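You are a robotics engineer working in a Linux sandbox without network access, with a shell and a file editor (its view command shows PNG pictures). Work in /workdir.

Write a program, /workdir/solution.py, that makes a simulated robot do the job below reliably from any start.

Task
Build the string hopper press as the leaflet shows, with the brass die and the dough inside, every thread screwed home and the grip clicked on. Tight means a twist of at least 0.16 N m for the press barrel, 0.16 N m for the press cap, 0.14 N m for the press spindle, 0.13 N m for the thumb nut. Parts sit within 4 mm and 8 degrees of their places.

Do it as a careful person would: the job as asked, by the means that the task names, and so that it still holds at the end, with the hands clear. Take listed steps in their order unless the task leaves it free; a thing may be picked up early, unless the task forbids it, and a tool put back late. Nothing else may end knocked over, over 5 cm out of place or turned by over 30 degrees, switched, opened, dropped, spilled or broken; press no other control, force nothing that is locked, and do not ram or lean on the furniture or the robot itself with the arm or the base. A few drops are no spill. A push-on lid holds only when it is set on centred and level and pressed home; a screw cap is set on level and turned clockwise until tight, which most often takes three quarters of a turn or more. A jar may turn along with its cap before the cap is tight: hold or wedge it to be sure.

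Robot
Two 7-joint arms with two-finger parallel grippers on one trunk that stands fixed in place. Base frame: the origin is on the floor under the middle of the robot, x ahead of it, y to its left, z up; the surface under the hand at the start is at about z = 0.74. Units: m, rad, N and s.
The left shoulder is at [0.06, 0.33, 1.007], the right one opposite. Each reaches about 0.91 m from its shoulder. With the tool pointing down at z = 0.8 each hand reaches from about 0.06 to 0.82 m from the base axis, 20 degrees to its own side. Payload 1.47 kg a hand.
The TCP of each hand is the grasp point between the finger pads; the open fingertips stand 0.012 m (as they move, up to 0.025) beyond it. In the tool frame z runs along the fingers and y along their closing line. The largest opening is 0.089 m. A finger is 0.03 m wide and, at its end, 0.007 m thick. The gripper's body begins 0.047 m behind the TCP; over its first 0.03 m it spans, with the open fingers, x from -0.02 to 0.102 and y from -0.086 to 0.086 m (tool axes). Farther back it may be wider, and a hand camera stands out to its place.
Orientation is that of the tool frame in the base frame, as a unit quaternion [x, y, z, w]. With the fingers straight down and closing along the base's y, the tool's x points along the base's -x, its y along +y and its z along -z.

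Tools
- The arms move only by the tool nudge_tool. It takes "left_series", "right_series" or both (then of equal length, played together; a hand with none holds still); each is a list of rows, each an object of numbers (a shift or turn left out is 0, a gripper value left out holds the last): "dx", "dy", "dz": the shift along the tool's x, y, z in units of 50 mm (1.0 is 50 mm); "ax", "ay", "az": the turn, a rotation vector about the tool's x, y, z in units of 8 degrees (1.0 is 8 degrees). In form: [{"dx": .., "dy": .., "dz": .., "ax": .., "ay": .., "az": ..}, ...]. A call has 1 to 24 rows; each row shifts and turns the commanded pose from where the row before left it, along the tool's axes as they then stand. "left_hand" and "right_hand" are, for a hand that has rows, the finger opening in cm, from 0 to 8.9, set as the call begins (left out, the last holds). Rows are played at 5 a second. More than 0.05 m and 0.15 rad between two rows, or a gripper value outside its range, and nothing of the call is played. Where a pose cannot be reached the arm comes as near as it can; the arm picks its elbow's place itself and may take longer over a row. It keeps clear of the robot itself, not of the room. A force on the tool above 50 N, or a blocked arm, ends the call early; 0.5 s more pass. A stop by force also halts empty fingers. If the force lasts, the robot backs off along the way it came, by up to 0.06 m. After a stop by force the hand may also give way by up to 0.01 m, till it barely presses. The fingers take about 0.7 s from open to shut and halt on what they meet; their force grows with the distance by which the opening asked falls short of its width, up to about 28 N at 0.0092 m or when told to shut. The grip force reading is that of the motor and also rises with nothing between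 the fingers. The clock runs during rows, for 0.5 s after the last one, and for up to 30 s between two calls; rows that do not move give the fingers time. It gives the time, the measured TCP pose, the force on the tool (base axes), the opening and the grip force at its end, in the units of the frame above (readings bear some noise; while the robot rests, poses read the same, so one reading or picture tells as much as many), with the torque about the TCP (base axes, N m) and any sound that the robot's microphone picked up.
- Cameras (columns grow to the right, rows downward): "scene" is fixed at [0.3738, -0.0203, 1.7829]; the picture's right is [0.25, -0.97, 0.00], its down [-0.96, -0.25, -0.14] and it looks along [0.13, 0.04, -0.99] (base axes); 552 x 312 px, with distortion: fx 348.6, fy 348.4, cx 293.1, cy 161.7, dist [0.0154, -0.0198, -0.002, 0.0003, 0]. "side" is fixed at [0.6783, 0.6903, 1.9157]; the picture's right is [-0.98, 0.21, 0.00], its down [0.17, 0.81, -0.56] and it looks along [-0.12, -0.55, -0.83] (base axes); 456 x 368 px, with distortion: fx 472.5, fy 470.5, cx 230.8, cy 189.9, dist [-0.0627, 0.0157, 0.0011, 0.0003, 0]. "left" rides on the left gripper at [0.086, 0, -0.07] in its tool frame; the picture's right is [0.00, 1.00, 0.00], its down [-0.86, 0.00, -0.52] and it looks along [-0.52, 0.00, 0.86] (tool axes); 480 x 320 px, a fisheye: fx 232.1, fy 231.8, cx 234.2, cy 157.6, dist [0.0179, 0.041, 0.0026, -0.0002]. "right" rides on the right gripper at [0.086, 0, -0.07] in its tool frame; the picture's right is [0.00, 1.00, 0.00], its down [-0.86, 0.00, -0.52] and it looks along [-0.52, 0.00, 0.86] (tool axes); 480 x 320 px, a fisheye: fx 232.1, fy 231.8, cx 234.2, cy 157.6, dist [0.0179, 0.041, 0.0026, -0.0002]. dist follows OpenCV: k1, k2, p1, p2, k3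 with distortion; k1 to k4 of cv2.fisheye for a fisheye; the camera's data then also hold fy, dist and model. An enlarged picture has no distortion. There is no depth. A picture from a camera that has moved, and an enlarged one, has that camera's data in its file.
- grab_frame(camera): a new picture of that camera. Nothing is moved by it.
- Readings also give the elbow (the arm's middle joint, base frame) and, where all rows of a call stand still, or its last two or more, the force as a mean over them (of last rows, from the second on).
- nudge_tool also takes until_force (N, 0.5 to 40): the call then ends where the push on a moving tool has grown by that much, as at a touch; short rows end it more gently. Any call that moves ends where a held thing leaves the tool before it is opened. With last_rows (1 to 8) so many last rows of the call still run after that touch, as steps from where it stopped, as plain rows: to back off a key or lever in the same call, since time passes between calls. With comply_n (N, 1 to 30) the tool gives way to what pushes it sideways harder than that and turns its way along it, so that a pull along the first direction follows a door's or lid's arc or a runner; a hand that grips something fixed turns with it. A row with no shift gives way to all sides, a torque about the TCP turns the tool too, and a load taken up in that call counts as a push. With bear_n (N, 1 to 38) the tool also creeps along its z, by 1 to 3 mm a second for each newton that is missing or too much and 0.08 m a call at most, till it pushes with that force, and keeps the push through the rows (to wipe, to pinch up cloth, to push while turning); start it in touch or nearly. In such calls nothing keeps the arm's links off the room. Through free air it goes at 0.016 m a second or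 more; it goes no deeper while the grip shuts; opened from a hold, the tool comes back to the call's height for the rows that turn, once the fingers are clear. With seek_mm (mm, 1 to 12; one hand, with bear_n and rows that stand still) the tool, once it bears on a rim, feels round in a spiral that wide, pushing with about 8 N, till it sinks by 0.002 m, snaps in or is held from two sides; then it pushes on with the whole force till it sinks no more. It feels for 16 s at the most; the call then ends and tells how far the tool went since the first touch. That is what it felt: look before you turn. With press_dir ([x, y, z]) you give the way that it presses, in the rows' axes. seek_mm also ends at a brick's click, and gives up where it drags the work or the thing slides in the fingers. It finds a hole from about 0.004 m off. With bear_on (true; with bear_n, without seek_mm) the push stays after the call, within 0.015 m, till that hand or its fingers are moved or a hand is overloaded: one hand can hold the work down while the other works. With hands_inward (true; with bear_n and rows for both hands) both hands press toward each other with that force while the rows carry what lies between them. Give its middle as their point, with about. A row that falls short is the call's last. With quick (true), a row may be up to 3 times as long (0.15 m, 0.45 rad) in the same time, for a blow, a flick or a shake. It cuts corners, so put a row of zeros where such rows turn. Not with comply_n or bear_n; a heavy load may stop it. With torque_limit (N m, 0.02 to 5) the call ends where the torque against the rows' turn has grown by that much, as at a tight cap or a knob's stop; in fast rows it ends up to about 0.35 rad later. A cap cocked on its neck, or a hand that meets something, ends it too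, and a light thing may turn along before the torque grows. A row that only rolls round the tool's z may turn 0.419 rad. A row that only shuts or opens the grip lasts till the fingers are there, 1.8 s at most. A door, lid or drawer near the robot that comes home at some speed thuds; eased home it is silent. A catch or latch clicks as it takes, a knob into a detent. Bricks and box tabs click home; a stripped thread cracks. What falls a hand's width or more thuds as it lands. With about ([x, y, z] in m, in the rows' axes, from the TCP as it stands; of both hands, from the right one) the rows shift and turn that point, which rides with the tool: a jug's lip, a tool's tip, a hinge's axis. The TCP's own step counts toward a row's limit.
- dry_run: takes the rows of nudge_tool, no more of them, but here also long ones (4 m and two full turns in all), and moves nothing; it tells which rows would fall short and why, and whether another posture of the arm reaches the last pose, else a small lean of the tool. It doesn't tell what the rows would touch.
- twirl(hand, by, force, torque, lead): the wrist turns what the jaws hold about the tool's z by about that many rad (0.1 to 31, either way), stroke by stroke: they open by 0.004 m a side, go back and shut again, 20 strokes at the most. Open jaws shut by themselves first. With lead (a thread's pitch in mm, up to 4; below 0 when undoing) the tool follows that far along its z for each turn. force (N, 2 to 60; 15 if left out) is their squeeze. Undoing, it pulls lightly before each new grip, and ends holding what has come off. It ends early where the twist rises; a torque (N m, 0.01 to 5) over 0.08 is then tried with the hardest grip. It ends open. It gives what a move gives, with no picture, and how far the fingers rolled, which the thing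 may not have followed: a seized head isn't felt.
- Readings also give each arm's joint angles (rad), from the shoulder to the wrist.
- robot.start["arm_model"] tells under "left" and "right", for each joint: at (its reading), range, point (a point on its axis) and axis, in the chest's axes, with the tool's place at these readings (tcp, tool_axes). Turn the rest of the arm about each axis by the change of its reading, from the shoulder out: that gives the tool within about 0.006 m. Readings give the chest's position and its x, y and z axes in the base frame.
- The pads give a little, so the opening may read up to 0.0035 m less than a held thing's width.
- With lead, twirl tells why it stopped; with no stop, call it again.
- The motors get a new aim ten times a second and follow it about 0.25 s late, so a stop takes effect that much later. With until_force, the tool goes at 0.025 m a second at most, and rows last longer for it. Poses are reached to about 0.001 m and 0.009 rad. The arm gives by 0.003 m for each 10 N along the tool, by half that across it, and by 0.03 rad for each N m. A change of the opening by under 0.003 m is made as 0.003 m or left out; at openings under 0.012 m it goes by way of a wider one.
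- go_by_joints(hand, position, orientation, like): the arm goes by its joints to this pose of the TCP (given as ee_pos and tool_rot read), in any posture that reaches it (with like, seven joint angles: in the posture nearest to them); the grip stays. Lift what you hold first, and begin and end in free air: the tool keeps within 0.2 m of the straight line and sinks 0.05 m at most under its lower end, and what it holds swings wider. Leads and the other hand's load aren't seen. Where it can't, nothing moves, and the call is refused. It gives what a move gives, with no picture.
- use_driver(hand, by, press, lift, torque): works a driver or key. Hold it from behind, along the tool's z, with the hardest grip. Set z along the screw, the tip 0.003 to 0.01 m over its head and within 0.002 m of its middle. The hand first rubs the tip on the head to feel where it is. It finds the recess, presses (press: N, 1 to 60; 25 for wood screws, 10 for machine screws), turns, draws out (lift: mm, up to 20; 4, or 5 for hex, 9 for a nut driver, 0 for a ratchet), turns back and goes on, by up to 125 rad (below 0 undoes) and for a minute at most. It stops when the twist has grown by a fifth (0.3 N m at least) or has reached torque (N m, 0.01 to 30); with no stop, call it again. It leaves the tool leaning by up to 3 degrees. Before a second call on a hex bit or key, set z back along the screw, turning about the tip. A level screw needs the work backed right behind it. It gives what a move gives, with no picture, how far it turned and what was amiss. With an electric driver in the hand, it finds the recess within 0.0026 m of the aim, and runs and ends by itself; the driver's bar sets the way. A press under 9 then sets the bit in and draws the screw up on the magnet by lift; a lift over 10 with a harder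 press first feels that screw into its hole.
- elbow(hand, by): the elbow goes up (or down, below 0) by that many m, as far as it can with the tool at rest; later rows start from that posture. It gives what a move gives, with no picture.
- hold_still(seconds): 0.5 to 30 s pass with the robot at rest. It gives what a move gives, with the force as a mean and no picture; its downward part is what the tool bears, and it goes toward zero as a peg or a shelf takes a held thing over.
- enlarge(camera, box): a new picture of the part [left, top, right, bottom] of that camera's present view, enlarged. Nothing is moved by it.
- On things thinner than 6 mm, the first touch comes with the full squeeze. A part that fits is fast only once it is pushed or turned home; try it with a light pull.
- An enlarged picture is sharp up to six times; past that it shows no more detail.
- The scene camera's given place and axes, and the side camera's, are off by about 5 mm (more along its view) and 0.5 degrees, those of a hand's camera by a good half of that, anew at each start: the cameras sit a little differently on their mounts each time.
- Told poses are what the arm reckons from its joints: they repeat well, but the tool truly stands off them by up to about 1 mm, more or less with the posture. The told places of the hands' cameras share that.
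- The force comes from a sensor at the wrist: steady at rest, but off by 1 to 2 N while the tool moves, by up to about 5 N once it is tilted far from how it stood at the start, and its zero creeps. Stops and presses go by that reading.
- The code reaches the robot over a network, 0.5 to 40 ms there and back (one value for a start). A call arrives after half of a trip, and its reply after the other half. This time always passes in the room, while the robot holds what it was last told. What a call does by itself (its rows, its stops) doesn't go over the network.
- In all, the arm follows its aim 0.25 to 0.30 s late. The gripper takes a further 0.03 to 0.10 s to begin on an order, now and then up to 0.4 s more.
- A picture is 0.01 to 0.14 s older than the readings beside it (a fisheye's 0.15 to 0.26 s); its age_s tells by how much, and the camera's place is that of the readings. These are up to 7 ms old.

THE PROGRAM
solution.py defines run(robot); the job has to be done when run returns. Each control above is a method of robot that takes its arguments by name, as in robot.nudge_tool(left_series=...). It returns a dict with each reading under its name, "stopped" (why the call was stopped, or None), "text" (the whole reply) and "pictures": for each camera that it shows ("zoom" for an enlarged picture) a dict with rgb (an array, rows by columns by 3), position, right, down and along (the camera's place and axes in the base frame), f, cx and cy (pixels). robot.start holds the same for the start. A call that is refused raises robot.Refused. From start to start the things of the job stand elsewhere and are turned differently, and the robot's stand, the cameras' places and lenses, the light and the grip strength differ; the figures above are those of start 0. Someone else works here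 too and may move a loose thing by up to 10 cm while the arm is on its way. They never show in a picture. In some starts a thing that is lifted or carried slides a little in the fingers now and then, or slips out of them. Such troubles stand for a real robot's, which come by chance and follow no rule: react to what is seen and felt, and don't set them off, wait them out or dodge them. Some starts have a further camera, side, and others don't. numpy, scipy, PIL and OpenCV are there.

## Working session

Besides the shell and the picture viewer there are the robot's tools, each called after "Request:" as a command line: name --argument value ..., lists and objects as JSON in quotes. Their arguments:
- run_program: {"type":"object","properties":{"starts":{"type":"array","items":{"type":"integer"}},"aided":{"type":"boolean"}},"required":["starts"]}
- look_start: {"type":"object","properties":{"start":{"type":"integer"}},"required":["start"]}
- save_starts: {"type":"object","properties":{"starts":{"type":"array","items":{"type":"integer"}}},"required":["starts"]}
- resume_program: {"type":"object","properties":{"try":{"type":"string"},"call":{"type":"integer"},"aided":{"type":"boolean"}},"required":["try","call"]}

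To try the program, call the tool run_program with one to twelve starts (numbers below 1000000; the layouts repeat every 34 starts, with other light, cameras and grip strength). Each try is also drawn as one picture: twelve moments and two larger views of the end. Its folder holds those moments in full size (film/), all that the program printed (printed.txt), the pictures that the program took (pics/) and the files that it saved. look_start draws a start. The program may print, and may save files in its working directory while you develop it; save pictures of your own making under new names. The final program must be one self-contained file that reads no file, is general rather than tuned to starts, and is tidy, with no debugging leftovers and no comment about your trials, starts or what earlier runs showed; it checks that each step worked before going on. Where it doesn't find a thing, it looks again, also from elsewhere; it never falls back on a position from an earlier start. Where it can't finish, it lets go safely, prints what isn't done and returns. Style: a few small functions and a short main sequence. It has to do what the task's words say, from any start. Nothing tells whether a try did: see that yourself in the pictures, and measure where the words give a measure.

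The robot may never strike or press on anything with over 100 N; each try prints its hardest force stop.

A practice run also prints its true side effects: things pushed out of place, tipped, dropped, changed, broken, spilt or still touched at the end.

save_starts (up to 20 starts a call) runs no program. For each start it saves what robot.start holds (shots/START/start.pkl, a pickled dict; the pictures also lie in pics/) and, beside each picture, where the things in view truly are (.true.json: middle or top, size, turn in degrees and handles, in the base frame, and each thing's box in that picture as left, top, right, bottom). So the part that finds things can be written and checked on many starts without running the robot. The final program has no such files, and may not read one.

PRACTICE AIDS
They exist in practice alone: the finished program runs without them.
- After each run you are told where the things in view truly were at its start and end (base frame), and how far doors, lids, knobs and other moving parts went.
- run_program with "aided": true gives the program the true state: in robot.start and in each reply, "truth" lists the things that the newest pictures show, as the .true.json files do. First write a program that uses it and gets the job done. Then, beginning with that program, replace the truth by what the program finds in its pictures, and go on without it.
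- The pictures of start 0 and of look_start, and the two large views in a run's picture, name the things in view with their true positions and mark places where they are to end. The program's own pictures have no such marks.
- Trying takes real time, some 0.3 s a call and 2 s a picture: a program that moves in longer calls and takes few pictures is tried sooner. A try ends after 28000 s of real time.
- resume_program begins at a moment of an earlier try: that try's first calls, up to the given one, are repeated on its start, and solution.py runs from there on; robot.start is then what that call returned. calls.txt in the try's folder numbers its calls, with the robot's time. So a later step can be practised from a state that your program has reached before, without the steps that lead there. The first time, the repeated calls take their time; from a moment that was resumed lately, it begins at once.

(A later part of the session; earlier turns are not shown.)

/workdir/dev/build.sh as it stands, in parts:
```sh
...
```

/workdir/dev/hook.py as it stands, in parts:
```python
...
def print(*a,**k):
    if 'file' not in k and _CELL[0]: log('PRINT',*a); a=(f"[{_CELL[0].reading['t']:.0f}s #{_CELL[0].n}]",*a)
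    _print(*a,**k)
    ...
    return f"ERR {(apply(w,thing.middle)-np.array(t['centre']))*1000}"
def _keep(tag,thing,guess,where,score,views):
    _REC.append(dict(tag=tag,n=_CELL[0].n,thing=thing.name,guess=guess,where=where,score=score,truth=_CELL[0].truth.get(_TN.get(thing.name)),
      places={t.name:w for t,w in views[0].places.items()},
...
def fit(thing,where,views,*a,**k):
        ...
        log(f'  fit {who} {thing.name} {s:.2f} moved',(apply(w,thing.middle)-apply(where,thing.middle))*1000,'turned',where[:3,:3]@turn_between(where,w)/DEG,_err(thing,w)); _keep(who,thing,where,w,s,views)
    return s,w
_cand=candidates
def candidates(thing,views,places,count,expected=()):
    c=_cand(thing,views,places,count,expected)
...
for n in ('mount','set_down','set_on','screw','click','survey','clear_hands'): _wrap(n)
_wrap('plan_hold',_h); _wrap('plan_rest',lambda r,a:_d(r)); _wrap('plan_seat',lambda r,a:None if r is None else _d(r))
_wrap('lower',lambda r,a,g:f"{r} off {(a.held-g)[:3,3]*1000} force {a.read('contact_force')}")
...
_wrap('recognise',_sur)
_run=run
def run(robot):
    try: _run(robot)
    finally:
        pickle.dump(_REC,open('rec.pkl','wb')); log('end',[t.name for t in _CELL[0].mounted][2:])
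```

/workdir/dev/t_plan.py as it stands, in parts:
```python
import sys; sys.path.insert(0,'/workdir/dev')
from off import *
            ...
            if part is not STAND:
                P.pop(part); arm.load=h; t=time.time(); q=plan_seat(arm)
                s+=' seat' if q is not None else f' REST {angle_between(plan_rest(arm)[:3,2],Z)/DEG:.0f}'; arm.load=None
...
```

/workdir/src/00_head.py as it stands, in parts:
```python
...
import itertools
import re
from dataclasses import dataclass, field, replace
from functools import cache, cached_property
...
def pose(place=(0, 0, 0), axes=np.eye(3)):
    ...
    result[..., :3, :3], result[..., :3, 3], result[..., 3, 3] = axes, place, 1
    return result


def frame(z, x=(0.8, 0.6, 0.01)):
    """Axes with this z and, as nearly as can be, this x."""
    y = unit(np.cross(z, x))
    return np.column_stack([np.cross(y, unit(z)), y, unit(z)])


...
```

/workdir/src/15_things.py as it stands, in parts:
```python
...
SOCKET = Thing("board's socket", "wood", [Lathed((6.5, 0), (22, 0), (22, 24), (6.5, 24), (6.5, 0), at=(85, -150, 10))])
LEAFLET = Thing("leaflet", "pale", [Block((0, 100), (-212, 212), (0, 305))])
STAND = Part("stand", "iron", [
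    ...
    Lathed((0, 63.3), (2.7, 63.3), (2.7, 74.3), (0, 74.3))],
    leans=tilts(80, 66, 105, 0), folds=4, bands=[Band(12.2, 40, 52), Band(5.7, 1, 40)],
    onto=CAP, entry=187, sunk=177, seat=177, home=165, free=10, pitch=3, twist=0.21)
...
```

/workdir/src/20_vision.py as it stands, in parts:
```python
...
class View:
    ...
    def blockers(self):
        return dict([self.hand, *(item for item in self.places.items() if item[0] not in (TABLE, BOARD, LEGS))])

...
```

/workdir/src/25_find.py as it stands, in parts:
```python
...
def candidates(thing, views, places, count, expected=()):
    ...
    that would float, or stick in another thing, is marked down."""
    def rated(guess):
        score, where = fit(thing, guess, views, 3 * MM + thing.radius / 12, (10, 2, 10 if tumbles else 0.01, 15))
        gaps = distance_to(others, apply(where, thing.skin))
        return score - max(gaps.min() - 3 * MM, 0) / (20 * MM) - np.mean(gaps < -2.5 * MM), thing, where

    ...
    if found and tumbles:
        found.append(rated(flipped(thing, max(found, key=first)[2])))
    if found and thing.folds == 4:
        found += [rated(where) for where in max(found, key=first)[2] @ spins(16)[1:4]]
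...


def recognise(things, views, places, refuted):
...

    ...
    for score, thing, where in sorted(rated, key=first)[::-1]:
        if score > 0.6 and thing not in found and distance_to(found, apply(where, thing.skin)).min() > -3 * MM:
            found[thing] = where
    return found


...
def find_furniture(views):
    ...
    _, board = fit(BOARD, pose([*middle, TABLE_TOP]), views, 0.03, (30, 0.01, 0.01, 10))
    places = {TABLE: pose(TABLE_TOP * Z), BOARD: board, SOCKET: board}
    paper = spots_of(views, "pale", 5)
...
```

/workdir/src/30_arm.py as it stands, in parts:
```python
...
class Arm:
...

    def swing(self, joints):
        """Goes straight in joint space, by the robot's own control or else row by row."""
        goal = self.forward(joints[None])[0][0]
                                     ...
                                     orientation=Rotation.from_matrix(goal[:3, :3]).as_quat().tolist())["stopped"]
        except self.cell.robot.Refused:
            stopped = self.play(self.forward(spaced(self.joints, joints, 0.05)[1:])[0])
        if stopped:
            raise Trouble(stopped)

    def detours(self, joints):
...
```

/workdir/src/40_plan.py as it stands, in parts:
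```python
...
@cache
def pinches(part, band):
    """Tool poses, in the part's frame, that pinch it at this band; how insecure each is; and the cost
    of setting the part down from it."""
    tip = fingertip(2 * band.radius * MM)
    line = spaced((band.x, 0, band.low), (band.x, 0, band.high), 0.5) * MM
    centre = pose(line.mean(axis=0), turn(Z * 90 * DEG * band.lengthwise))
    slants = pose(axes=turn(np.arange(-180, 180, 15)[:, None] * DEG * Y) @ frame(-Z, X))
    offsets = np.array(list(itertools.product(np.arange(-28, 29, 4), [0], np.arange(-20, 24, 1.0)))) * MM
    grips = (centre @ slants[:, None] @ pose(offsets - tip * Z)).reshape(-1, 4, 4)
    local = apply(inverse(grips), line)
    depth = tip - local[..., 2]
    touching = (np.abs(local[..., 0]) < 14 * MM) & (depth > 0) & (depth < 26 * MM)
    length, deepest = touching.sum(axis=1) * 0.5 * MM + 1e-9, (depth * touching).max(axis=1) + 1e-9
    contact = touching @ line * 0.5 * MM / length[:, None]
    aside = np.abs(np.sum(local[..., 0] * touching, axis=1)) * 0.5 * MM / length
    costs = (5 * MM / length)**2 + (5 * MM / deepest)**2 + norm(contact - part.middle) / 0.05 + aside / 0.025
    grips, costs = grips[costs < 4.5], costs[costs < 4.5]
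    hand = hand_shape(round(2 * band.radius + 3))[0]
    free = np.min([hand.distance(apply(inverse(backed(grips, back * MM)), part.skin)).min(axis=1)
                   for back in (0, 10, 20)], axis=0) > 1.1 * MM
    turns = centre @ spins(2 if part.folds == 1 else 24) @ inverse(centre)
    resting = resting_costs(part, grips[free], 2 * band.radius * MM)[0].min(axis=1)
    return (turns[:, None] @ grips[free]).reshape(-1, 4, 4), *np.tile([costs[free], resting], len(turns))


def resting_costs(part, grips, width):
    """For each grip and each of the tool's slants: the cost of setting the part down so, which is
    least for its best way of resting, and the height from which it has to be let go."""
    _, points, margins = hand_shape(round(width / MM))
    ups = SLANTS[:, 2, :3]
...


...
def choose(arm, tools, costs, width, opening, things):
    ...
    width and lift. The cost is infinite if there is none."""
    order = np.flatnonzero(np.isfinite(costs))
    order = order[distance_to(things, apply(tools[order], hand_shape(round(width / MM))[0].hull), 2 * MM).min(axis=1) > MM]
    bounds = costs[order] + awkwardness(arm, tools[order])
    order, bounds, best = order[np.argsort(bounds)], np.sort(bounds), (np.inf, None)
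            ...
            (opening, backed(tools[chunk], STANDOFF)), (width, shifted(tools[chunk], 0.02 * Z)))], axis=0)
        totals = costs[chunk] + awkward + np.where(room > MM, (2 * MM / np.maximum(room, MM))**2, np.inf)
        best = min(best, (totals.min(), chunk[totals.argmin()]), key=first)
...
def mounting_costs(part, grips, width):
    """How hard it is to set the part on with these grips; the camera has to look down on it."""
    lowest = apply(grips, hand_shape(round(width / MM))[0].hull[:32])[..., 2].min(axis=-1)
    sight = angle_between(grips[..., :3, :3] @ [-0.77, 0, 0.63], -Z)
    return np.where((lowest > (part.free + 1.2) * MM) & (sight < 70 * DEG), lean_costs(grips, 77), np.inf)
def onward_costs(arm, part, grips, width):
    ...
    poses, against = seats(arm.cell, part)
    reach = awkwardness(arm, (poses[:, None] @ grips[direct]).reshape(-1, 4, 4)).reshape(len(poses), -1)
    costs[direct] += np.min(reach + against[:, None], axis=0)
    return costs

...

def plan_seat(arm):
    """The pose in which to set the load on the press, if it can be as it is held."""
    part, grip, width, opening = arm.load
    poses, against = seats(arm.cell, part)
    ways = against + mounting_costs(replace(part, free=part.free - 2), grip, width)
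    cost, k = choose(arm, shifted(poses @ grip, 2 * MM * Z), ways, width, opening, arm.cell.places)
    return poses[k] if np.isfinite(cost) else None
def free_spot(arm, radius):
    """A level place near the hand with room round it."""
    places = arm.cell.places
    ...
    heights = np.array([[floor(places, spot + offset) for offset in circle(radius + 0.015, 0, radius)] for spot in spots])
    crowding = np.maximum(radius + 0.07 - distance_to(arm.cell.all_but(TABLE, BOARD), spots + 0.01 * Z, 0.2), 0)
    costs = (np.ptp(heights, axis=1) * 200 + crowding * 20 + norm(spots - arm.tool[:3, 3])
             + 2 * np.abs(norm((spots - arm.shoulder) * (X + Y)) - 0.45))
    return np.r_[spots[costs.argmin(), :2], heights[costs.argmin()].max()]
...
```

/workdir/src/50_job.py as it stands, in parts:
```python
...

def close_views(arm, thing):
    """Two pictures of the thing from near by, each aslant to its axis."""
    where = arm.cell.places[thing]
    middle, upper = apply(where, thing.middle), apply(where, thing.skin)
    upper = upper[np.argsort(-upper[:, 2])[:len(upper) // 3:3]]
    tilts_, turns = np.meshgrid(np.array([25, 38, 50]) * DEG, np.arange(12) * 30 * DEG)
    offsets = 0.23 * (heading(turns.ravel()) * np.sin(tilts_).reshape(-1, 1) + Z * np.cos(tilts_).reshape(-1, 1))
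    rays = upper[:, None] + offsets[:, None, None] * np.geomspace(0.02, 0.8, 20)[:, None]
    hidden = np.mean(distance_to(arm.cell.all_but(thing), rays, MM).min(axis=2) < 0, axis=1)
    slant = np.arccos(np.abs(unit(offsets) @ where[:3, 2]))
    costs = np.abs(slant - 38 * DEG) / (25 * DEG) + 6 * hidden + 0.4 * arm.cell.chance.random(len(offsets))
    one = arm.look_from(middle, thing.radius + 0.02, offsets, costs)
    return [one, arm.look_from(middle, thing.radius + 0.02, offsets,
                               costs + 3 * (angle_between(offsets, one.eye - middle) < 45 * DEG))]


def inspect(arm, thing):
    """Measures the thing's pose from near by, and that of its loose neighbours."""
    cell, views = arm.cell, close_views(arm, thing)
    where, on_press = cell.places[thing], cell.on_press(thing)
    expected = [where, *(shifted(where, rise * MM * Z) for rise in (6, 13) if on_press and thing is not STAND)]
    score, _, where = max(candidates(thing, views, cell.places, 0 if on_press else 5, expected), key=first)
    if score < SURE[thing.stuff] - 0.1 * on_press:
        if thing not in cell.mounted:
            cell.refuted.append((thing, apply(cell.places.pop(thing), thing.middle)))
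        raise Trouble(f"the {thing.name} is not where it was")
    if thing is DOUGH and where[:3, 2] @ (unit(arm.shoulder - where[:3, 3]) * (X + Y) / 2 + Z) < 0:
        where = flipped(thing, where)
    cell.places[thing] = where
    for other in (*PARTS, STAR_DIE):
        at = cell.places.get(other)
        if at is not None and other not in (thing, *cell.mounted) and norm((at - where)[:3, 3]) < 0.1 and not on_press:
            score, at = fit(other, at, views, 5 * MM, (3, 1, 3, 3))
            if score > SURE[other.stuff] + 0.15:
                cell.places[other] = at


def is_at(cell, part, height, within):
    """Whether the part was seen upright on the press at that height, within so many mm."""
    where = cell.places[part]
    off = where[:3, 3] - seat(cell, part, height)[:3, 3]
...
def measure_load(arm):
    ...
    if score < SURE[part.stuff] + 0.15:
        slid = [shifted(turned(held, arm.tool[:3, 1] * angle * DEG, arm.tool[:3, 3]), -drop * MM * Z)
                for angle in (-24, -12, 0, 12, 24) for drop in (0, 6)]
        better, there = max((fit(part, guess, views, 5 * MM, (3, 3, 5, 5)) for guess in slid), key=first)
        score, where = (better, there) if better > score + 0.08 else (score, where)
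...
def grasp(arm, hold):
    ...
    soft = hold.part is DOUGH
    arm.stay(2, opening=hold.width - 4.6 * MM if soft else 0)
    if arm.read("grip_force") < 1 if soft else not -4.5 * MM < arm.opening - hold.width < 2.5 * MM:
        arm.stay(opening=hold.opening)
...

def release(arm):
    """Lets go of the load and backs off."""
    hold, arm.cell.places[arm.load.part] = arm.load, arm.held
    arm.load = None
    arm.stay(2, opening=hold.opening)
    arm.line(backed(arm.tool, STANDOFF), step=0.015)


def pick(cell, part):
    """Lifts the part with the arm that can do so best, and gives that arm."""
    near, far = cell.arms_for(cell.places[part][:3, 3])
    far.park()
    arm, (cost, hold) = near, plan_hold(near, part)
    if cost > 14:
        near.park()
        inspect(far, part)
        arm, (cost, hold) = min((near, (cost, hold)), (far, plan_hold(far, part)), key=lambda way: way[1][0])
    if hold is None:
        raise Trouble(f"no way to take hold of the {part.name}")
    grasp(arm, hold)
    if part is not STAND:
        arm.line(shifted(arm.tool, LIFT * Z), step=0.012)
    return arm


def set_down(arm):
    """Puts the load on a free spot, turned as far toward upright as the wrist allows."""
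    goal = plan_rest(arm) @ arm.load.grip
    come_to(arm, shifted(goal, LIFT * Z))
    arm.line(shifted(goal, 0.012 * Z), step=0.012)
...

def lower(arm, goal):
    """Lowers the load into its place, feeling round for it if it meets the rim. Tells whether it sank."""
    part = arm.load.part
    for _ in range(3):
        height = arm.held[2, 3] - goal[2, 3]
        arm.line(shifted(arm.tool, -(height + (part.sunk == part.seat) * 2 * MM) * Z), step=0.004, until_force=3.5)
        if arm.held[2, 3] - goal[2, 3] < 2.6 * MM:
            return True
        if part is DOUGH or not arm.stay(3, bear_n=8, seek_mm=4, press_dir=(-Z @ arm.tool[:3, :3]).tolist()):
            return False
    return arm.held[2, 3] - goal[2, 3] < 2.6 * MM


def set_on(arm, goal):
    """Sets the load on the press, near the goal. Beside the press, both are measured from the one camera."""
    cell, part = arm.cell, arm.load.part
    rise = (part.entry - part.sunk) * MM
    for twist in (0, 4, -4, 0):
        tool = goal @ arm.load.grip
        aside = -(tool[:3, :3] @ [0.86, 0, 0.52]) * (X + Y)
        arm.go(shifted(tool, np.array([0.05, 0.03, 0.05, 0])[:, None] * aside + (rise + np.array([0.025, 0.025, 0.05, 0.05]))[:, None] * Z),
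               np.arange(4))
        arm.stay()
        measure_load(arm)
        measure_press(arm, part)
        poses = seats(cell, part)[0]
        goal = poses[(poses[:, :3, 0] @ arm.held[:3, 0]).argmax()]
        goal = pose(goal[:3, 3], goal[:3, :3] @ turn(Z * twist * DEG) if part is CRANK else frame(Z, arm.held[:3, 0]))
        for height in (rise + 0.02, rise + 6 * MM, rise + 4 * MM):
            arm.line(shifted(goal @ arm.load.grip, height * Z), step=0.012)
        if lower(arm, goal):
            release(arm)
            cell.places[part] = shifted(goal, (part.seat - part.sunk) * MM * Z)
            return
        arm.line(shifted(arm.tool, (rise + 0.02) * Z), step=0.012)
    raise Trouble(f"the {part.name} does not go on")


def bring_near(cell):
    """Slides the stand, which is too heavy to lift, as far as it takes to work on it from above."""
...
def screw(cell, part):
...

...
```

```bash
cd /workdir && python - <<'EOF'
def edit(p,*pairs):
    s=open(p).read()
    for a,b in pairs:
        assert s.count(a)==1,(p,a,s.count(a)); s=s.replace(a,b)
    open(p,'w').write(s)
def between(p,a,b,new):
    s=open(p).read(); i=s.index(a); j=s.index(b,i) if b else len(s); open(p,'w').write(s[:i]+new+s[j:])
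open('dev/ed.py','w').write('''def edit(p,*pairs):
    import glob; p=glob.glob(f'/workdir/src/{p}*')[0] if p.isdigit() else p
    s=open(p).read()
    for a,b in pairs:
        assert s.count(a)==1,(p,a,s.count(a)); s=s.replace(a,b)
    open(p,'w').write(s)
def between(p,a,b,new):
    import glob; p=glob.glob(f'/workdir/src/{p}*')[0] if p.isdigit() else p
    s=open(p).read(); i=s.index(a); j=s.index(b,i) if b else len(s); open(p,'w').write(s[:i]+new+s[j:])
''')
EOF
python - <<'EOF'
import sys; sys.path.insert(0,'/workdir/dev'); from ed import *
edit('00',("import re\n",""))
edit('10',('''    return result
''','''    return result


def hidden(points, eyes, things, margin=0):
    """The share of the points that these things hide from an eye; both may come in stacks."""
    rays = points[..., None, :] + (eyes[..., None, :] - points)[..., None, :] * np.linspace(0.15, 0.95, 32)[:, None]**2
    return np.mean(distance_to(things, rays, margin + MM).min(axis=-1) < margin, axis=-1)
'''))
edit('15',('''LEAFLET = ''','''WALLS = Thing("walls and shelf", "pale", [Block((-900, 900), (side * 790, side * 900), (0, 2000)) for side in (-1, 1)]
              + [Block((370, 900), (-900, 900), (0, 2000)), Block((160, 900), (-900, 900), (590, 2000))])
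LEAFLET = '''))
edit('20',("not in (TABLE, BOARD, LEGS))","not in (TABLE, BOARD, WALLS, LEGS))"))
edit('25',("BOARD: board, SOCKET: board}","BOARD: board, SOCKET: board, WALLS: pose(board[:3, 3])}"),
('''def candidates(''','''def settled(thing, where):
    """The pose tipped to the nearest of the tilts at which the thing may rest."""
    tips = angle_between(where[:3, 2], Z) - norm(np.array(thing.leans) * DEG)
    return turned(where, unit(np.cross(where[:3, 2], Z)) * min(tips, key=abs), apply(where, thing.middle))


def candidates('''),
('''    def rated(guess):
        score, where = fit(thing, guess, views, 3 * MM + thing.radius / 12, (10, 2, 10 if tumbles else 0.01, 15))
''','''    def rated(guess, tilt=10):
        score, where = fit(thing, guess, views, 3 * MM + thing.radius / 12, (10, 2, tilt if tumbles else 0.01, 15))
'''),
('''        found.append(rated(flipped(thing, max(found, key=first)[2])))
''','''        best = max(found, key=first)[2]
        found.append(rated(flipped(thing, best)))
        found += [rated(turned(settled(thing, end), angle * DEG * Z, apply(end, thing.middle)), 1)
                  for end in (best, flipped(thing, best)) for angle in (-18, 0, 18) if count and expected]
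'''),
('''        if score > 0.6 and thing not in found and distance_to(found, apply(where, thing.skin)).min() > -3 * MM:
            found[thing] = where
''','''        taken = distance_to(found, apply(where, thing.skin)).min() < -3 * MM or any(
            norm((apply(at, other.middle) - apply(where, thing.middle))[:2]) < 0.012 for other, at in found.items())
        if score > 0.6 and thing not in found and not taken:
            found[thing] = where
'''))
edit('30',('''        """Goes straight in joint space, by the robot's own control or else row by row."""''',
'''        """Goes straight in joint space by the robot's own control; if that refuses, in halves, or row by row."""'''),
('''        except self.cell.robot.Refused:
            stopped = self.play''','''        except self.cell.robot.Refused:
            if np.abs(joints - self.joints).max() > 0.6 and splits:
                self.swing((self.joints + joints) / 2, splits - 1)
                return self.swing(joints, splits - 1)
            stopped = self.play'''),
("def swing(self, joints):","def swing(self, joints, splits=3):"))

between('40','@cache\ndef pinches','def resting_costs','''@cache
def pinches(part, band):
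    """Tool poses, in the part's frame, that pinch it at this band; how insecure each is; and the cost
    of setting the part down from it."""
    tip, step = fingertip(2 * band.radius * MM), max((band.high - band.low) / 20, 1) * MM
    line = spaced(np.array([band.x, 0, band.low]) * MM, np.array([band.x, 0, band.high]) * MM, step / 2)
    centre = pose(line.mean(axis=0), turn(Z * 90 * DEG * band.lengthwise))
    slants = pose(axes=turn(np.arange(-180, 180, 15)[:, None] * DEG * Y) @ frame(-Z, X))
    offsets = np.array(list(itertools.product(range(-28, 29, 4), [0], range(-20, 24)))) * step
    grips = (centre @ slants[:, None] @ pose(offsets - tip * Z)).reshape(-1, 4, 4)
    local = apply(inverse(grips), line)
    depth = tip - local[..., 2]
    touching = (np.abs(local[..., 0]) < 14 * MM) & (depth > 0) & (depth < 26 * MM)
    count, deepest = touching.sum(axis=1) + 1e-9, (depth * touching).max(axis=1) + 1e-9
    contact, aside = touching @ line / count[:, None], np.abs(np.sum(local[..., 0] * touching, axis=1)) / count
    costs = (10 * MM / (count * step))**2 + (5 * MM / deepest)**2 + norm(contact - part.middle) / 0.05 + aside / 0.025
    hand, points, _ = hand_shape(round(2 * band.radius + 3))
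    for back in (0, 10 * MM, 20 * MM):
        grips, costs = grips[costs < 4.5], costs[costs < 4.5]
        gaps = np.minimum(hand.distance(apply(inverse(backed(grips, back)), part.skin)).min(axis=1),
                          part.distance(apply(backed(grips, back), points[points[:, 2] > tip - 0.04])).min(axis=1))
        costs[gaps < 1.1 * MM] = np.inf
    grips, costs = grips[costs < 4.5], costs[costs < 4.5]
    turns = centre @ spins(2 if part.folds == 1 else 24) @ inverse(centre)
    resting = resting_costs(part, grips, 2 * band.radius * MM)[0].min(axis=1)
    return (turns[:, None] @ grips).reshape(-1, 4, 4), *np.tile([costs, resting], len(turns))


''')
edit('40',('''    order = np.flatnonzero(np.isfinite(costs))
    order = order[distance_to(things, apply(tools[order], hand_shape(round(width / MM))[0].hull), 2 * MM).min(axis=1) > MM]
''','''    order, corners = np.flatnonzero(np.isfinite(costs)), hand_shape(round(width / MM))[0].hull
    order = np.concatenate([chunk[distance_to(things, apply(tools[chunk], corners), 2 * MM).min(axis=1) > MM]
                            for chunk in np.array_split(order, len(order) // 2000 + 1)])
'''),
('''    lowest = apply(grips, hand_shape(round(width / MM))[0].hull[:32])[..., 2].min(axis=-1)
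''','''    lowest = (grips[..., 2, :3] @ hand_shape(round(width / MM))[0].hull[:32].T).min(axis=-1) + grips[..., 2, 3]
'''),
('''    reach = awkwardness(arm, (poses[:, None] @ grips[direct]).reshape(-1, 4, 4)).reshape(len(poses), -1)
    costs[direct] += np.min(reach + against[:, None], axis=0)
''','''    costs[direct] += np.min([awkwardness(arm, shifted(where, LIFT * Z) @ grips[direct]) + cost
                             for where, cost in zip(poses, against)], axis=0)
'''),
('''def plan_seat(arm):
    """The pose in which to set the load on the press, if it can be as it is held."""
    part, grip, width, opening = arm.load
''','''def plan_seat(arm, hold):
    """The pose in which to set the part on the press, if it can be as it is held."""
    part, grip, width, opening = hold
'''),
("ways, width, opening, arm.cell.places)","ways, width, opening, arm.cell.all_but(part))"),
('''        totals = costs[chunk] + awkward + np.where''','''        awkward += 0.15 * np.abs(joints - arm.joints).max(axis=1)
        totals = costs[chunk] + awkward + np.where'''),
('''    """A level place near the hand with room round it."""''','''    """A level place with room round it, near the hand and in reach of both arms."""'''),
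('''             + 2 * np.abs(norm((spots - arm.shoulder) * (X + Y)) - 0.45))''','''             + sum(3 * np.maximum(np.abs(norm((spots - each.shoulder)[:, :2]) - 0.5) - 0.1, 0) for each in arm.cell.arms))'''),
("arm.cell.all_but(TABLE, BOARD), spots","arm.cell.all_but(TABLE, BOARD), spots"))

between('50','def close_views','def is_at','''def close_views(arm, thing):
    """Two pictures of the thing from near by, each aslant to its axis."""
    where = arm.cell.places[thing]
    middle, skin = apply(where, thing.middle), apply(where, thing.skin)
    upper = skin[np.argsort(-skin[:, 2])[:len(skin) // 3:3]]
    offsets = np.vstack([0.23 * (heading(np.arange(12) * 30 * DEG) * np.sin(tilt) + Z * np.cos(tilt))
                         for tilt in np.array([25, 38, 50]) * DEG])
    slant = np.arccos(np.abs(unit(offsets) @ where[:3, 2]))
    costs = (np.abs(slant - 38 * DEG) / (25 * DEG) + 0.4 * arm.cell.chance.random(len(offsets))
             + 6 * hidden(upper, middle + offsets, arm.cell.all_but(thing)))
    one = arm.look_from(middle, thing.radius + 0.02, offsets, costs)
    costs += np.maximum(55 * DEG - angle_between(offsets, one.eye - middle), 0) / (8 * DEG)
    return [one, arm.look_from(middle, thing.radius + 0.02, offsets, costs)]


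def inspect(arm, thing):
    """Measures the thing's pose from near by, and that of its loose neighbours."""
    cell, views = arm.cell, close_views(arm, thing)
    where, on_press = cell.places[thing], cell.on_press(thing)
    if on_press and thing is not STAND:
        found = candidates(thing, views, cell.places, 0, [] if thing in cell.mounted else [where])
        for height, angle in itertools.product({thing.seat, thing.home}, range(-36, 37, 18) if thing.folds else [0]):
            upright = pose(seat(cell, thing, height)[:3, 3], frame(Z, turn(Z * angle * DEG) @ where[:3, 0]))
            score, upright = fit(thing, upright, views, 3.5 * MM, (1.5, 2, 0.3, 10))
            found.append((score + 0.12, thing, upright))
    else:
        found = candidates(thing, views, cell.places, 0 if on_press else 5, [where])
    score, _, where = max(found, key=first)
    if score < SURE[thing.stuff]:
        if thing not in cell.mounted:
            cell.refuted.append((thing, apply(cell.places.pop(thing), thing.middle)))
        raise Trouble(f"the {thing.name} is not where it was")
    if thing is DOUGH and where[:3, 2] @ (unit(arm.shoulder - where[:3, 3]) * (X + Y) / 2 + Z) < 0:
        where = flipped(thing, where)
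    cell.places[thing] = where
    for other in (*PARTS, STAR_DIE):
        at = cell.places.get(other)
        if at is not None and other not in (thing, *cell.mounted) and norm((at - where)[:3, 3]) < 0.1 and not on_press:
            score, at = fit(other, at, views, 5 * MM, (3, 1, 3, 3))
            if score > SURE[other.stuff] + 0.15:
                cell.places[other] = at


''')
edit('50',('''        slid = [shifted(turned(held, arm.tool[:3, 1] * angle * DEG, arm.tool[:3, 3]), -drop * MM * Z)
                for angle in (-24, -12, 0, 12, 24) for drop in (0, 6)]
''','''        slid = [shifted(turned(end, arm.tool[:3, 1] * angle * DEG, apply(held, part.middle)), -drop * MM * Z)
                for end in (held, flipped(part, held))[:1 + (part in (NUT, GRIP))]
                for angle in (-24, -12, 0, 12, 24) for drop in (0, 6)]
'''),
('''    arm.stay(2, opening=hold.width - 4.6 * MM if soft else 0)
''','''    if arm.stay(2, opening=hold.width - 4.6 * MM if soft else 0):
        arm.stay(2, opening=hold.width - 4.6 * MM if soft else 0)
'''),
('''    arm.stay(2, opening=hold.opening)
    arm.line(backed(arm.tool, STANDOFF), step=0.015)
''','''    arm.stay(2, opening=hold.opening)
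    back_off(arm)
'''),
('''def release(arm):''','''def back_off(arm):
    """Draws the empty hand back. If the fingers catch on something, it tries them narrower and wider."""
    goal, opening = backed(arm.tool, STANDOFF), arm.opening
    for change in (0, -0.008, 0.01):
        if change:
            arm.stay(2, opening=np.clip(opening + change, 0, WIDE))
        if not arm.line(goal, step=0.005, until_force=7):
            return
    raise Trouble(f"the {arm.name} hand is caught")


def release(arm):'''),
('''    cell.places[part] = shifted(cell.places[part], (arm.tool - start)[2, 3] * Z)
    arm.line(backed(arm.tool, STANDOFF), step=0.015)
''','''    cell.places[part] = shifted(cell.places[part], (arm.tool - start)[2, 3] * Z)
    back_off(arm)
'''),
('''        goal = plan_seat(arm)
        set_down(arm) if goal is None else set_on(arm, goal)
''','''        goal = plan_seat(arm, arm.load)
        if goal is None:
            set_down(arm)
        else:
            set_on(arm, goal)
'''),
('''                arm.load = None
                arm.line(backed(arm.tool, 0.04), step=0.015)
''','''                arm.load = None
                back_off(arm)
'''),
('''            if arm.load and arm.opening > arm.load.width - 6 * MM:''','''            if arm.load and arm.opening > arm.load.width - 6 * MM and arm.read("grip_force") > 0.5:'''))
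between('50','def pick(','def set_down','''def pick(cell, part):
    """Lifts the part with the arm that can do so best, and gives that arm."""
    ways = []
    for arm in cell.arms_for(cell.places[part][:3, 3]):
        arm.other.park()
        cost, hold = plan_hold(arm, part)
        if hold and cost < 8 and part is not STAND and plan_seat(arm, hold) is None:
            cost += 8
        ways.append((cost + len(ways), arm, hold))
        if cost < 6.5:
            break
    _, arm, hold = min(ways, key=first)
    if hold is None:
        raise Trouble(f"no way to take hold of the {part.name}")
    grasp(arm, hold)
    if part is not STAND:
        arm.line(shifted(arm.tool, LIFT * Z), step=0.012)
    return arm


''')
between('50','def lower(','def bring_near','''def lower(arm, goal):
    """Lowers the load into its place, feeling round for it if it meets the rim. Tells whether it sank."""
    part = arm.load.part
    for attempt in range(3):
        height = arm.held[2, 3] - goal[2, 3]
        arm.line(shifted(arm.tool, -(height + (part.sunk == part.seat) * 2 * MM) * Z), step=0.004, until_force=3.5)
        off = (arm.held - goal)[:3, 3]
        if off[2] < 2.6 * MM or norm(off[:2]) > 5 * MM or part is DOUGH or attempt == 2:
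            break
        arm.stay(3, bear_n=8, seek_mm=4, press_dir=(-Z @ arm.tool[:3, :3]).tolist())
    return off[2] < 2.6 * MM and norm(off[:2]) < 5 * MM


def hover(arm, goal):
    """Carries the load to near its place on the press, such that the camera sees both."""
    part, grip = arm.load[:2]
    entry = shifted(goal, (part.entry - part.sunk) * MM * Z)
    steps = np.arange(-0.075, 0.08, 0.025)
    shifts = np.array(list(itertools.product(steps, steps, (0.03, 0.06))))
    tools = shifted(entry @ grip, shifts)
    rim = apply(inverse(tools), entry[:3, 3] + circle(part.bands[0].radius * MM + 0.004, -0.005, 0.01))
    in_hand = {hand_shape(round(arm.opening / MM))[0]: np.eye(4), part: inverse(grip)}
    astray = angle_between(rim.mean(axis=1) - arm.camera[:3, 3], arm.camera[:3, 2]) / (25 * DEG)
    arm.go(tools, 5 * hidden(rim, arm.camera[:3, 3], in_hand, 3 * MM) + astray**4 + norm(shifts) / 0.05)
    arm.stay()


def set_on(arm, goal):
    """Sets the load on the press, near the goal. Beside the press, both are measured from the one camera."""
    cell, part = arm.cell, arm.load.part
    rise = (part.entry - part.sunk) * MM
    for twist in (0, 4, -4, 0):
        hover(arm, goal)
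        measure_load(arm)
        if angle_between(arm.held[:3, 2], Z) > 30 * DEG:
            raise Trouble(f"the {part.name} has turned in the fingers")
        measure_press(arm, part)
        poses = seats(cell, part)[0]
        goal = poses[(poses[:, :3, 0] @ arm.held[:3, 0]).argmax()]
        goal = pose(goal[:3, 3], goal[:3, :3] @ turn(Z * twist * DEG) if part is CRANK else frame(Z, arm.held[:3, 0]))
        for height in (rise + 0.025, rise + 6 * MM, rise + 4 * MM):
            arm.line(shifted(goal @ arm.load.grip, height * Z), step=0.012)
        if lower(arm, goal):
            release(arm)
            cell.places[part] = shifted(goal, (part.seat - part.sunk) * MM * Z)
            return
        arm.line(shifted(arm.tool, (rise + 0.02) * Z), step=0.012)
    raise Trouble(f"the {part.name} does not go on")


''')
edit('/workdir/dev/hook.py',("_wrap('plan_seat',lambda r,a:","_wrap('plan_seat',lambda r,a,h:"),
("log('PRINT',*a);","log('PRINT',*a,[round(x.opening*1000,1) for x in _CELL[0].arms]);"),
("log('end',","log('end','MB',__import__('resource').getrusage(0).ru_maxrss//1000,"),
("def _keep(","_fs=fit\ndef _keep("),
("    return s,w\n","    if who=='inspect' and thing in _CELL[0].places and _CELL[0].on_press(thing): _UP.append((s,thing,w,views,where))\n    return s,w\n_UP=[]\n"),
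("_run=run\n",'''_insp=inspect
def inspect(arm,thing):
    _UP.clear()
    try: _insp(arm,thing)
    finally:
        if _UP: s,t,w,v,g=max(_UP,key=first); log('  upright',t.name,f'{s:.2f}',_d(w),_err(t,w)); _keep('upright',t,g,w,s,v) if thing in _CELL[0].mounted else None
_run=run
'''))
edit('/workdir/dev/t_plan.py',("q=plan_seat(arm)","q=plan_seat(arm,h)"))
EOF
export OMP_NUM_THREADS=1 OPENBLAS_NUM_THREADS=1; sed -i 's/^ALL=/import resource\nALL=/' dev/t_plan.py; echo "print(resource.getrusage(0).ru_maxrss//1000,'MB')" >> dev/t_plan.py; (timeout 550 python dev/t_plan.py 51 55 > /tmp/a.txt 2>&1 & timeout 550 python dev/t_plan.py 56 65 > /tmp/b.txt 2>&1; wait); cat /tmp/a.txt /tmp/b.txt
```

```text
-- 51 [('napkin', array([ 665., -615.,    0.]), array([ 745., -555.,   45.]))]
stand r t0 cost 2.5 w 49/61 lean 15 slant 15 tip [ 8. -2. 85.] 3s
s die l t0 cost 1.6 w 48/60 lean 0 slant 0 tip [ 0. -0.  7.] 5s seat
arrel r t94 cost 5.4 w 49/61 lean 35 slant 75 tip [ 1. -2. 43.] 4s seat
dough l t90 cost 3.8 w 40/52 lean 30 slant 60 tip [-0. -8. 35.] 2s seat
iston l t0 cost 1.4 w 14/26 lean 0 slant 0 tip [ 0. -0. 10.] 4s seat
cap   r t0 cost 1.0 w 24/36 lean 0 slant 0 tip [ 0.  0. 20.] 5s seat
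indle l t67 cost 11.4 w 11/23 lean 38 slant 105 tip [ 0. -2. 21.] 6s REST 105
crank r t0 cost 2.4 w 21/33 lean 0 slant 0 tip [0. 0. 4.] 3s seat
b nut r t3 cost 2.0 w 22/34 lean 3 slant 0 tip [ 0. -0.  4.] 6s seat
grip  r t88 cost 4.7 w 22/34 lean 13 slant 75 tip [ 0. -4. 21.] 4s seat
-- 55 [('napkin', array([ 575., -565.,    0.]), array([ 635., -495.,   45.]))]
stand r t0 cost 1.8 w 49/61 lean 0 slant 0 tip [ 0. -0. 81.] 0s
s die l t0 cost 1.6 w 48/60 lean 0 slant 0 tip [0. 0. 7.] 2s seat
arrel l t94 cost 4.2 w 49/61 lean 24 slant 75 tip [-2. -8. 41.] 1s seat
dough l t90 cost 3.7 w 40/52 lean 30 slant 60 tip [-1. -8. 35.] 1s seat
iston l t0 cost 1.1 w 14/26 lean 0 slant 0 tip [ 0. -0. 10.] 1s seat
cap   r t1 cost 1.0 w 24/36 lean 1 slant 0 tip [ 0. -0. 20.] 2s seat
indle r t0 cost 0.9 w 24/36 lean 0 slant 0 tip [-0.  0. 32.] 4s seat
crank r t1 cost 2.3 w 21/33 lean 1 slant 0 tip [0. 0. 4.] 0s seat
b nut r t90 cost 7.6 w 22/34 lean 15 slant 75 tip [-0. -4. 13.] 1s seat
grip  r t88 cost 4.0 w 22/34 lean 28 slant 60 tip [ 0. -2. 16.] 2s seat
714 MB
-- 56 [('napkin', array([ 485., -555.,    0.]), array([ 645., -445.,   45.]))]
stand l t0 cost 1.8 w 49/61 lean 0 slant 0 tip [-0. -0. 82.] 2s
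s die l t0 cost 1.6 w 48/60 lean 0 slant 0 tip [-0.  0.  7.] 5s seat
arrel l t94 cost 3.3 w 49/61 lean 34 slant 60 tip [-0. -4. 39.] 4s seat
dough l t90 cost 3.7 w 40/52 lean 30 slant 60 tip [ 0. -8. 35.] 2s seat
iston l t0 cost 1.1 w 14/26 lean 0 slant 0 tip [-0.  0. 10.] 4s seat
cap   r t0 cost 1.2 w 24/36 lean 0 slant 0 tip [ 0.  0. 20.] 6s seat
indle r t80 
crank r t20 cost 2.6 w 21/33 lean 20 slant 0 tip [0. 0. 3.] 3s seat
b nut r t3 cost 2.1 w 22/34 lean 3 slant 0 tip [0. 0. 4.] 6s seat
grip  r t88 cost 4.0 w 22/34 lean 43 slant 45 tip [ 0.  2. 14.] 4s seat
-- 65 [('napkin', array([ 625., -555.,    0.]), array([ 685., -495.,   45.]))]
stand l t0 cost 1.9 w 49/61 lean 0 slant 0 tip [-0.  0. 82.] 1s
s die l t20 cost 2.8 w 48/60 lean 10 slant 15 tip [ -6. -10.  11.] 2s seat
arrel l t0 cost 0.7 w 49/61 lean 0 slant 0 tip [ 0.  0. 29.] 3s seat
dough l t0 cost 0.8 w 40/52 lean 0 slant 0 tip [-0. -0. 22.] 2s seat
iston l t0 cost 1.1 w 14/26 lean 0 slant 0 tip [-0.  0. 10.] 1s seat
cap   r t0 cost 1.0 w 24/36 lean 0 slant 0 tip [ 0.  0. 20.] 2s seat
indle r t82 cost 8.0 w 24/36 lean 7 slant 75 tip [ 0. -9. 52.] 3s REST 80
crank r t16 cost 2.3 w 21/33 lean 16 slant 0 tip [0. 0. 3.] 0s seat
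b nut r t179 cost 15.9 w 22/34 lean 14 slant 165 tip [ 0. -7. 11.] 3s REST 100
grip  r t87 cost 4.1 w 22/34 lean 27 slant 60 tip [ 0. -1. 17.] 2s seat
712 MB
```

```bash
cd /workdir && python - <<'EOF'
import sys; sys.path.insert(0,'/workdir/dev')
from off import *
ims=[]
for r in ('56','51','65','50'):
    V,T,S,lenses=load([x for x in RUNS if x.endswith(r)][0]); t=T['press spindle']; print(r,t['centre'],t['yaw'],t['tilt'],T['press stand']['centre'])
    v=min(V[:3],key=lambda v:norm(v.project(np.array(t['centre']))-240)); px=v.project(np.array(t['centre']))
    ims.append(cv2.resize(cv2.getRectSubPix(v.rgb,(200,200),tuple(map(float,px))),(320,320),interpolation=cv2.INTER_CUBIC))
    ims.append(cv2.resize([v for v in V if v.tag=='spindle'][0].rgb,(320,320),interpolation=cv2.INTER_AREA))
grid(ims,4)
EOF
```

```text
56 [0.711, -0.11, 0.762] -142.0 80 [0.607, 0.062, 0.796]
51 [0.857, 0.008, 0.76] -75.0 66 [0.713, -0.047, 0.796]
65 [0.742, -0.1, 0.762] 19.0 81 [0.656, 0.012, 0.796]
50 [0.756, -0.019, 0.762] -164.0 80 [0.613, -0.047, 0.796]
```

View /workdir/dev/m.png

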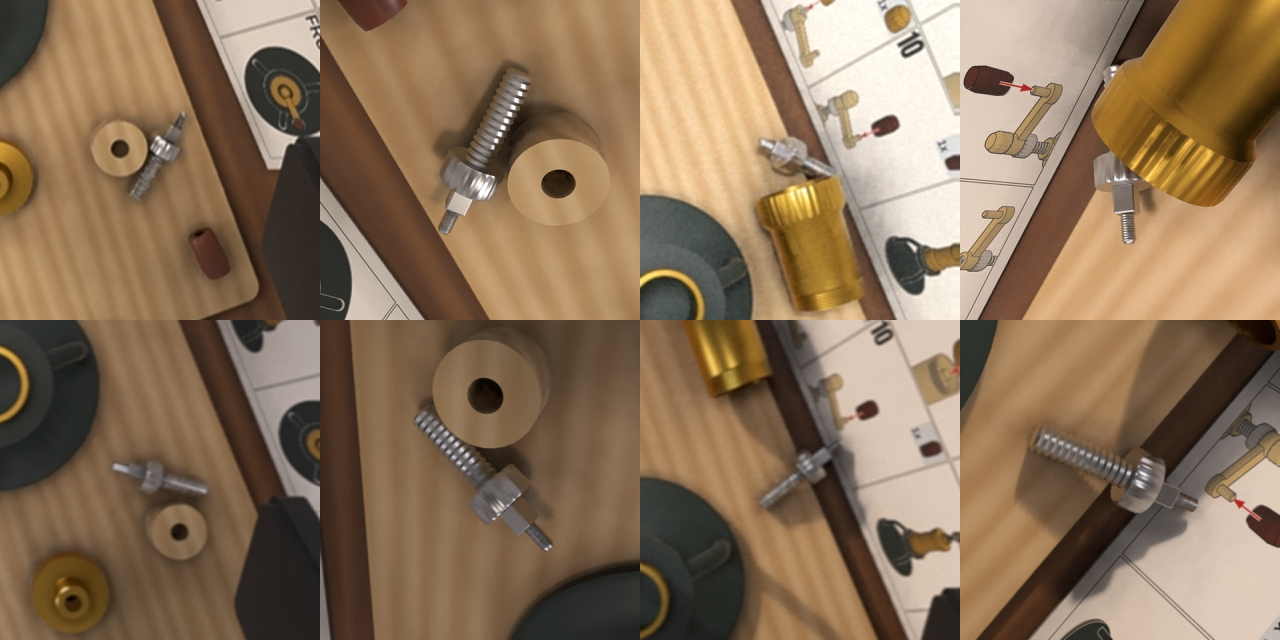

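```bash
cd /workdir && python - <<'EOF'
import sys; sys.path.insert(0,'/workdir/dev'); from ed import *
edit('15',("bands=[Band(12.2, 40, 52), Band(5.7, 1, 40)],","bands=[Band(12.2, 40, 52), Band(5.7, 1, 40), Band(2.9, 63.3, 74.3)],"))
EOF
export OMP_NUM_THREADS=1 OPENBLAS_NUM_THREADS=1; timeout 550 python dev/t_plan.py 56 | grep indle; sh dev/build.sh dev/hook.py
```

```text
indle r t80 cost 11.3 w 6/18 lean 10 slant 90 tip [  0. -11.  81.] 7s REST 80
```

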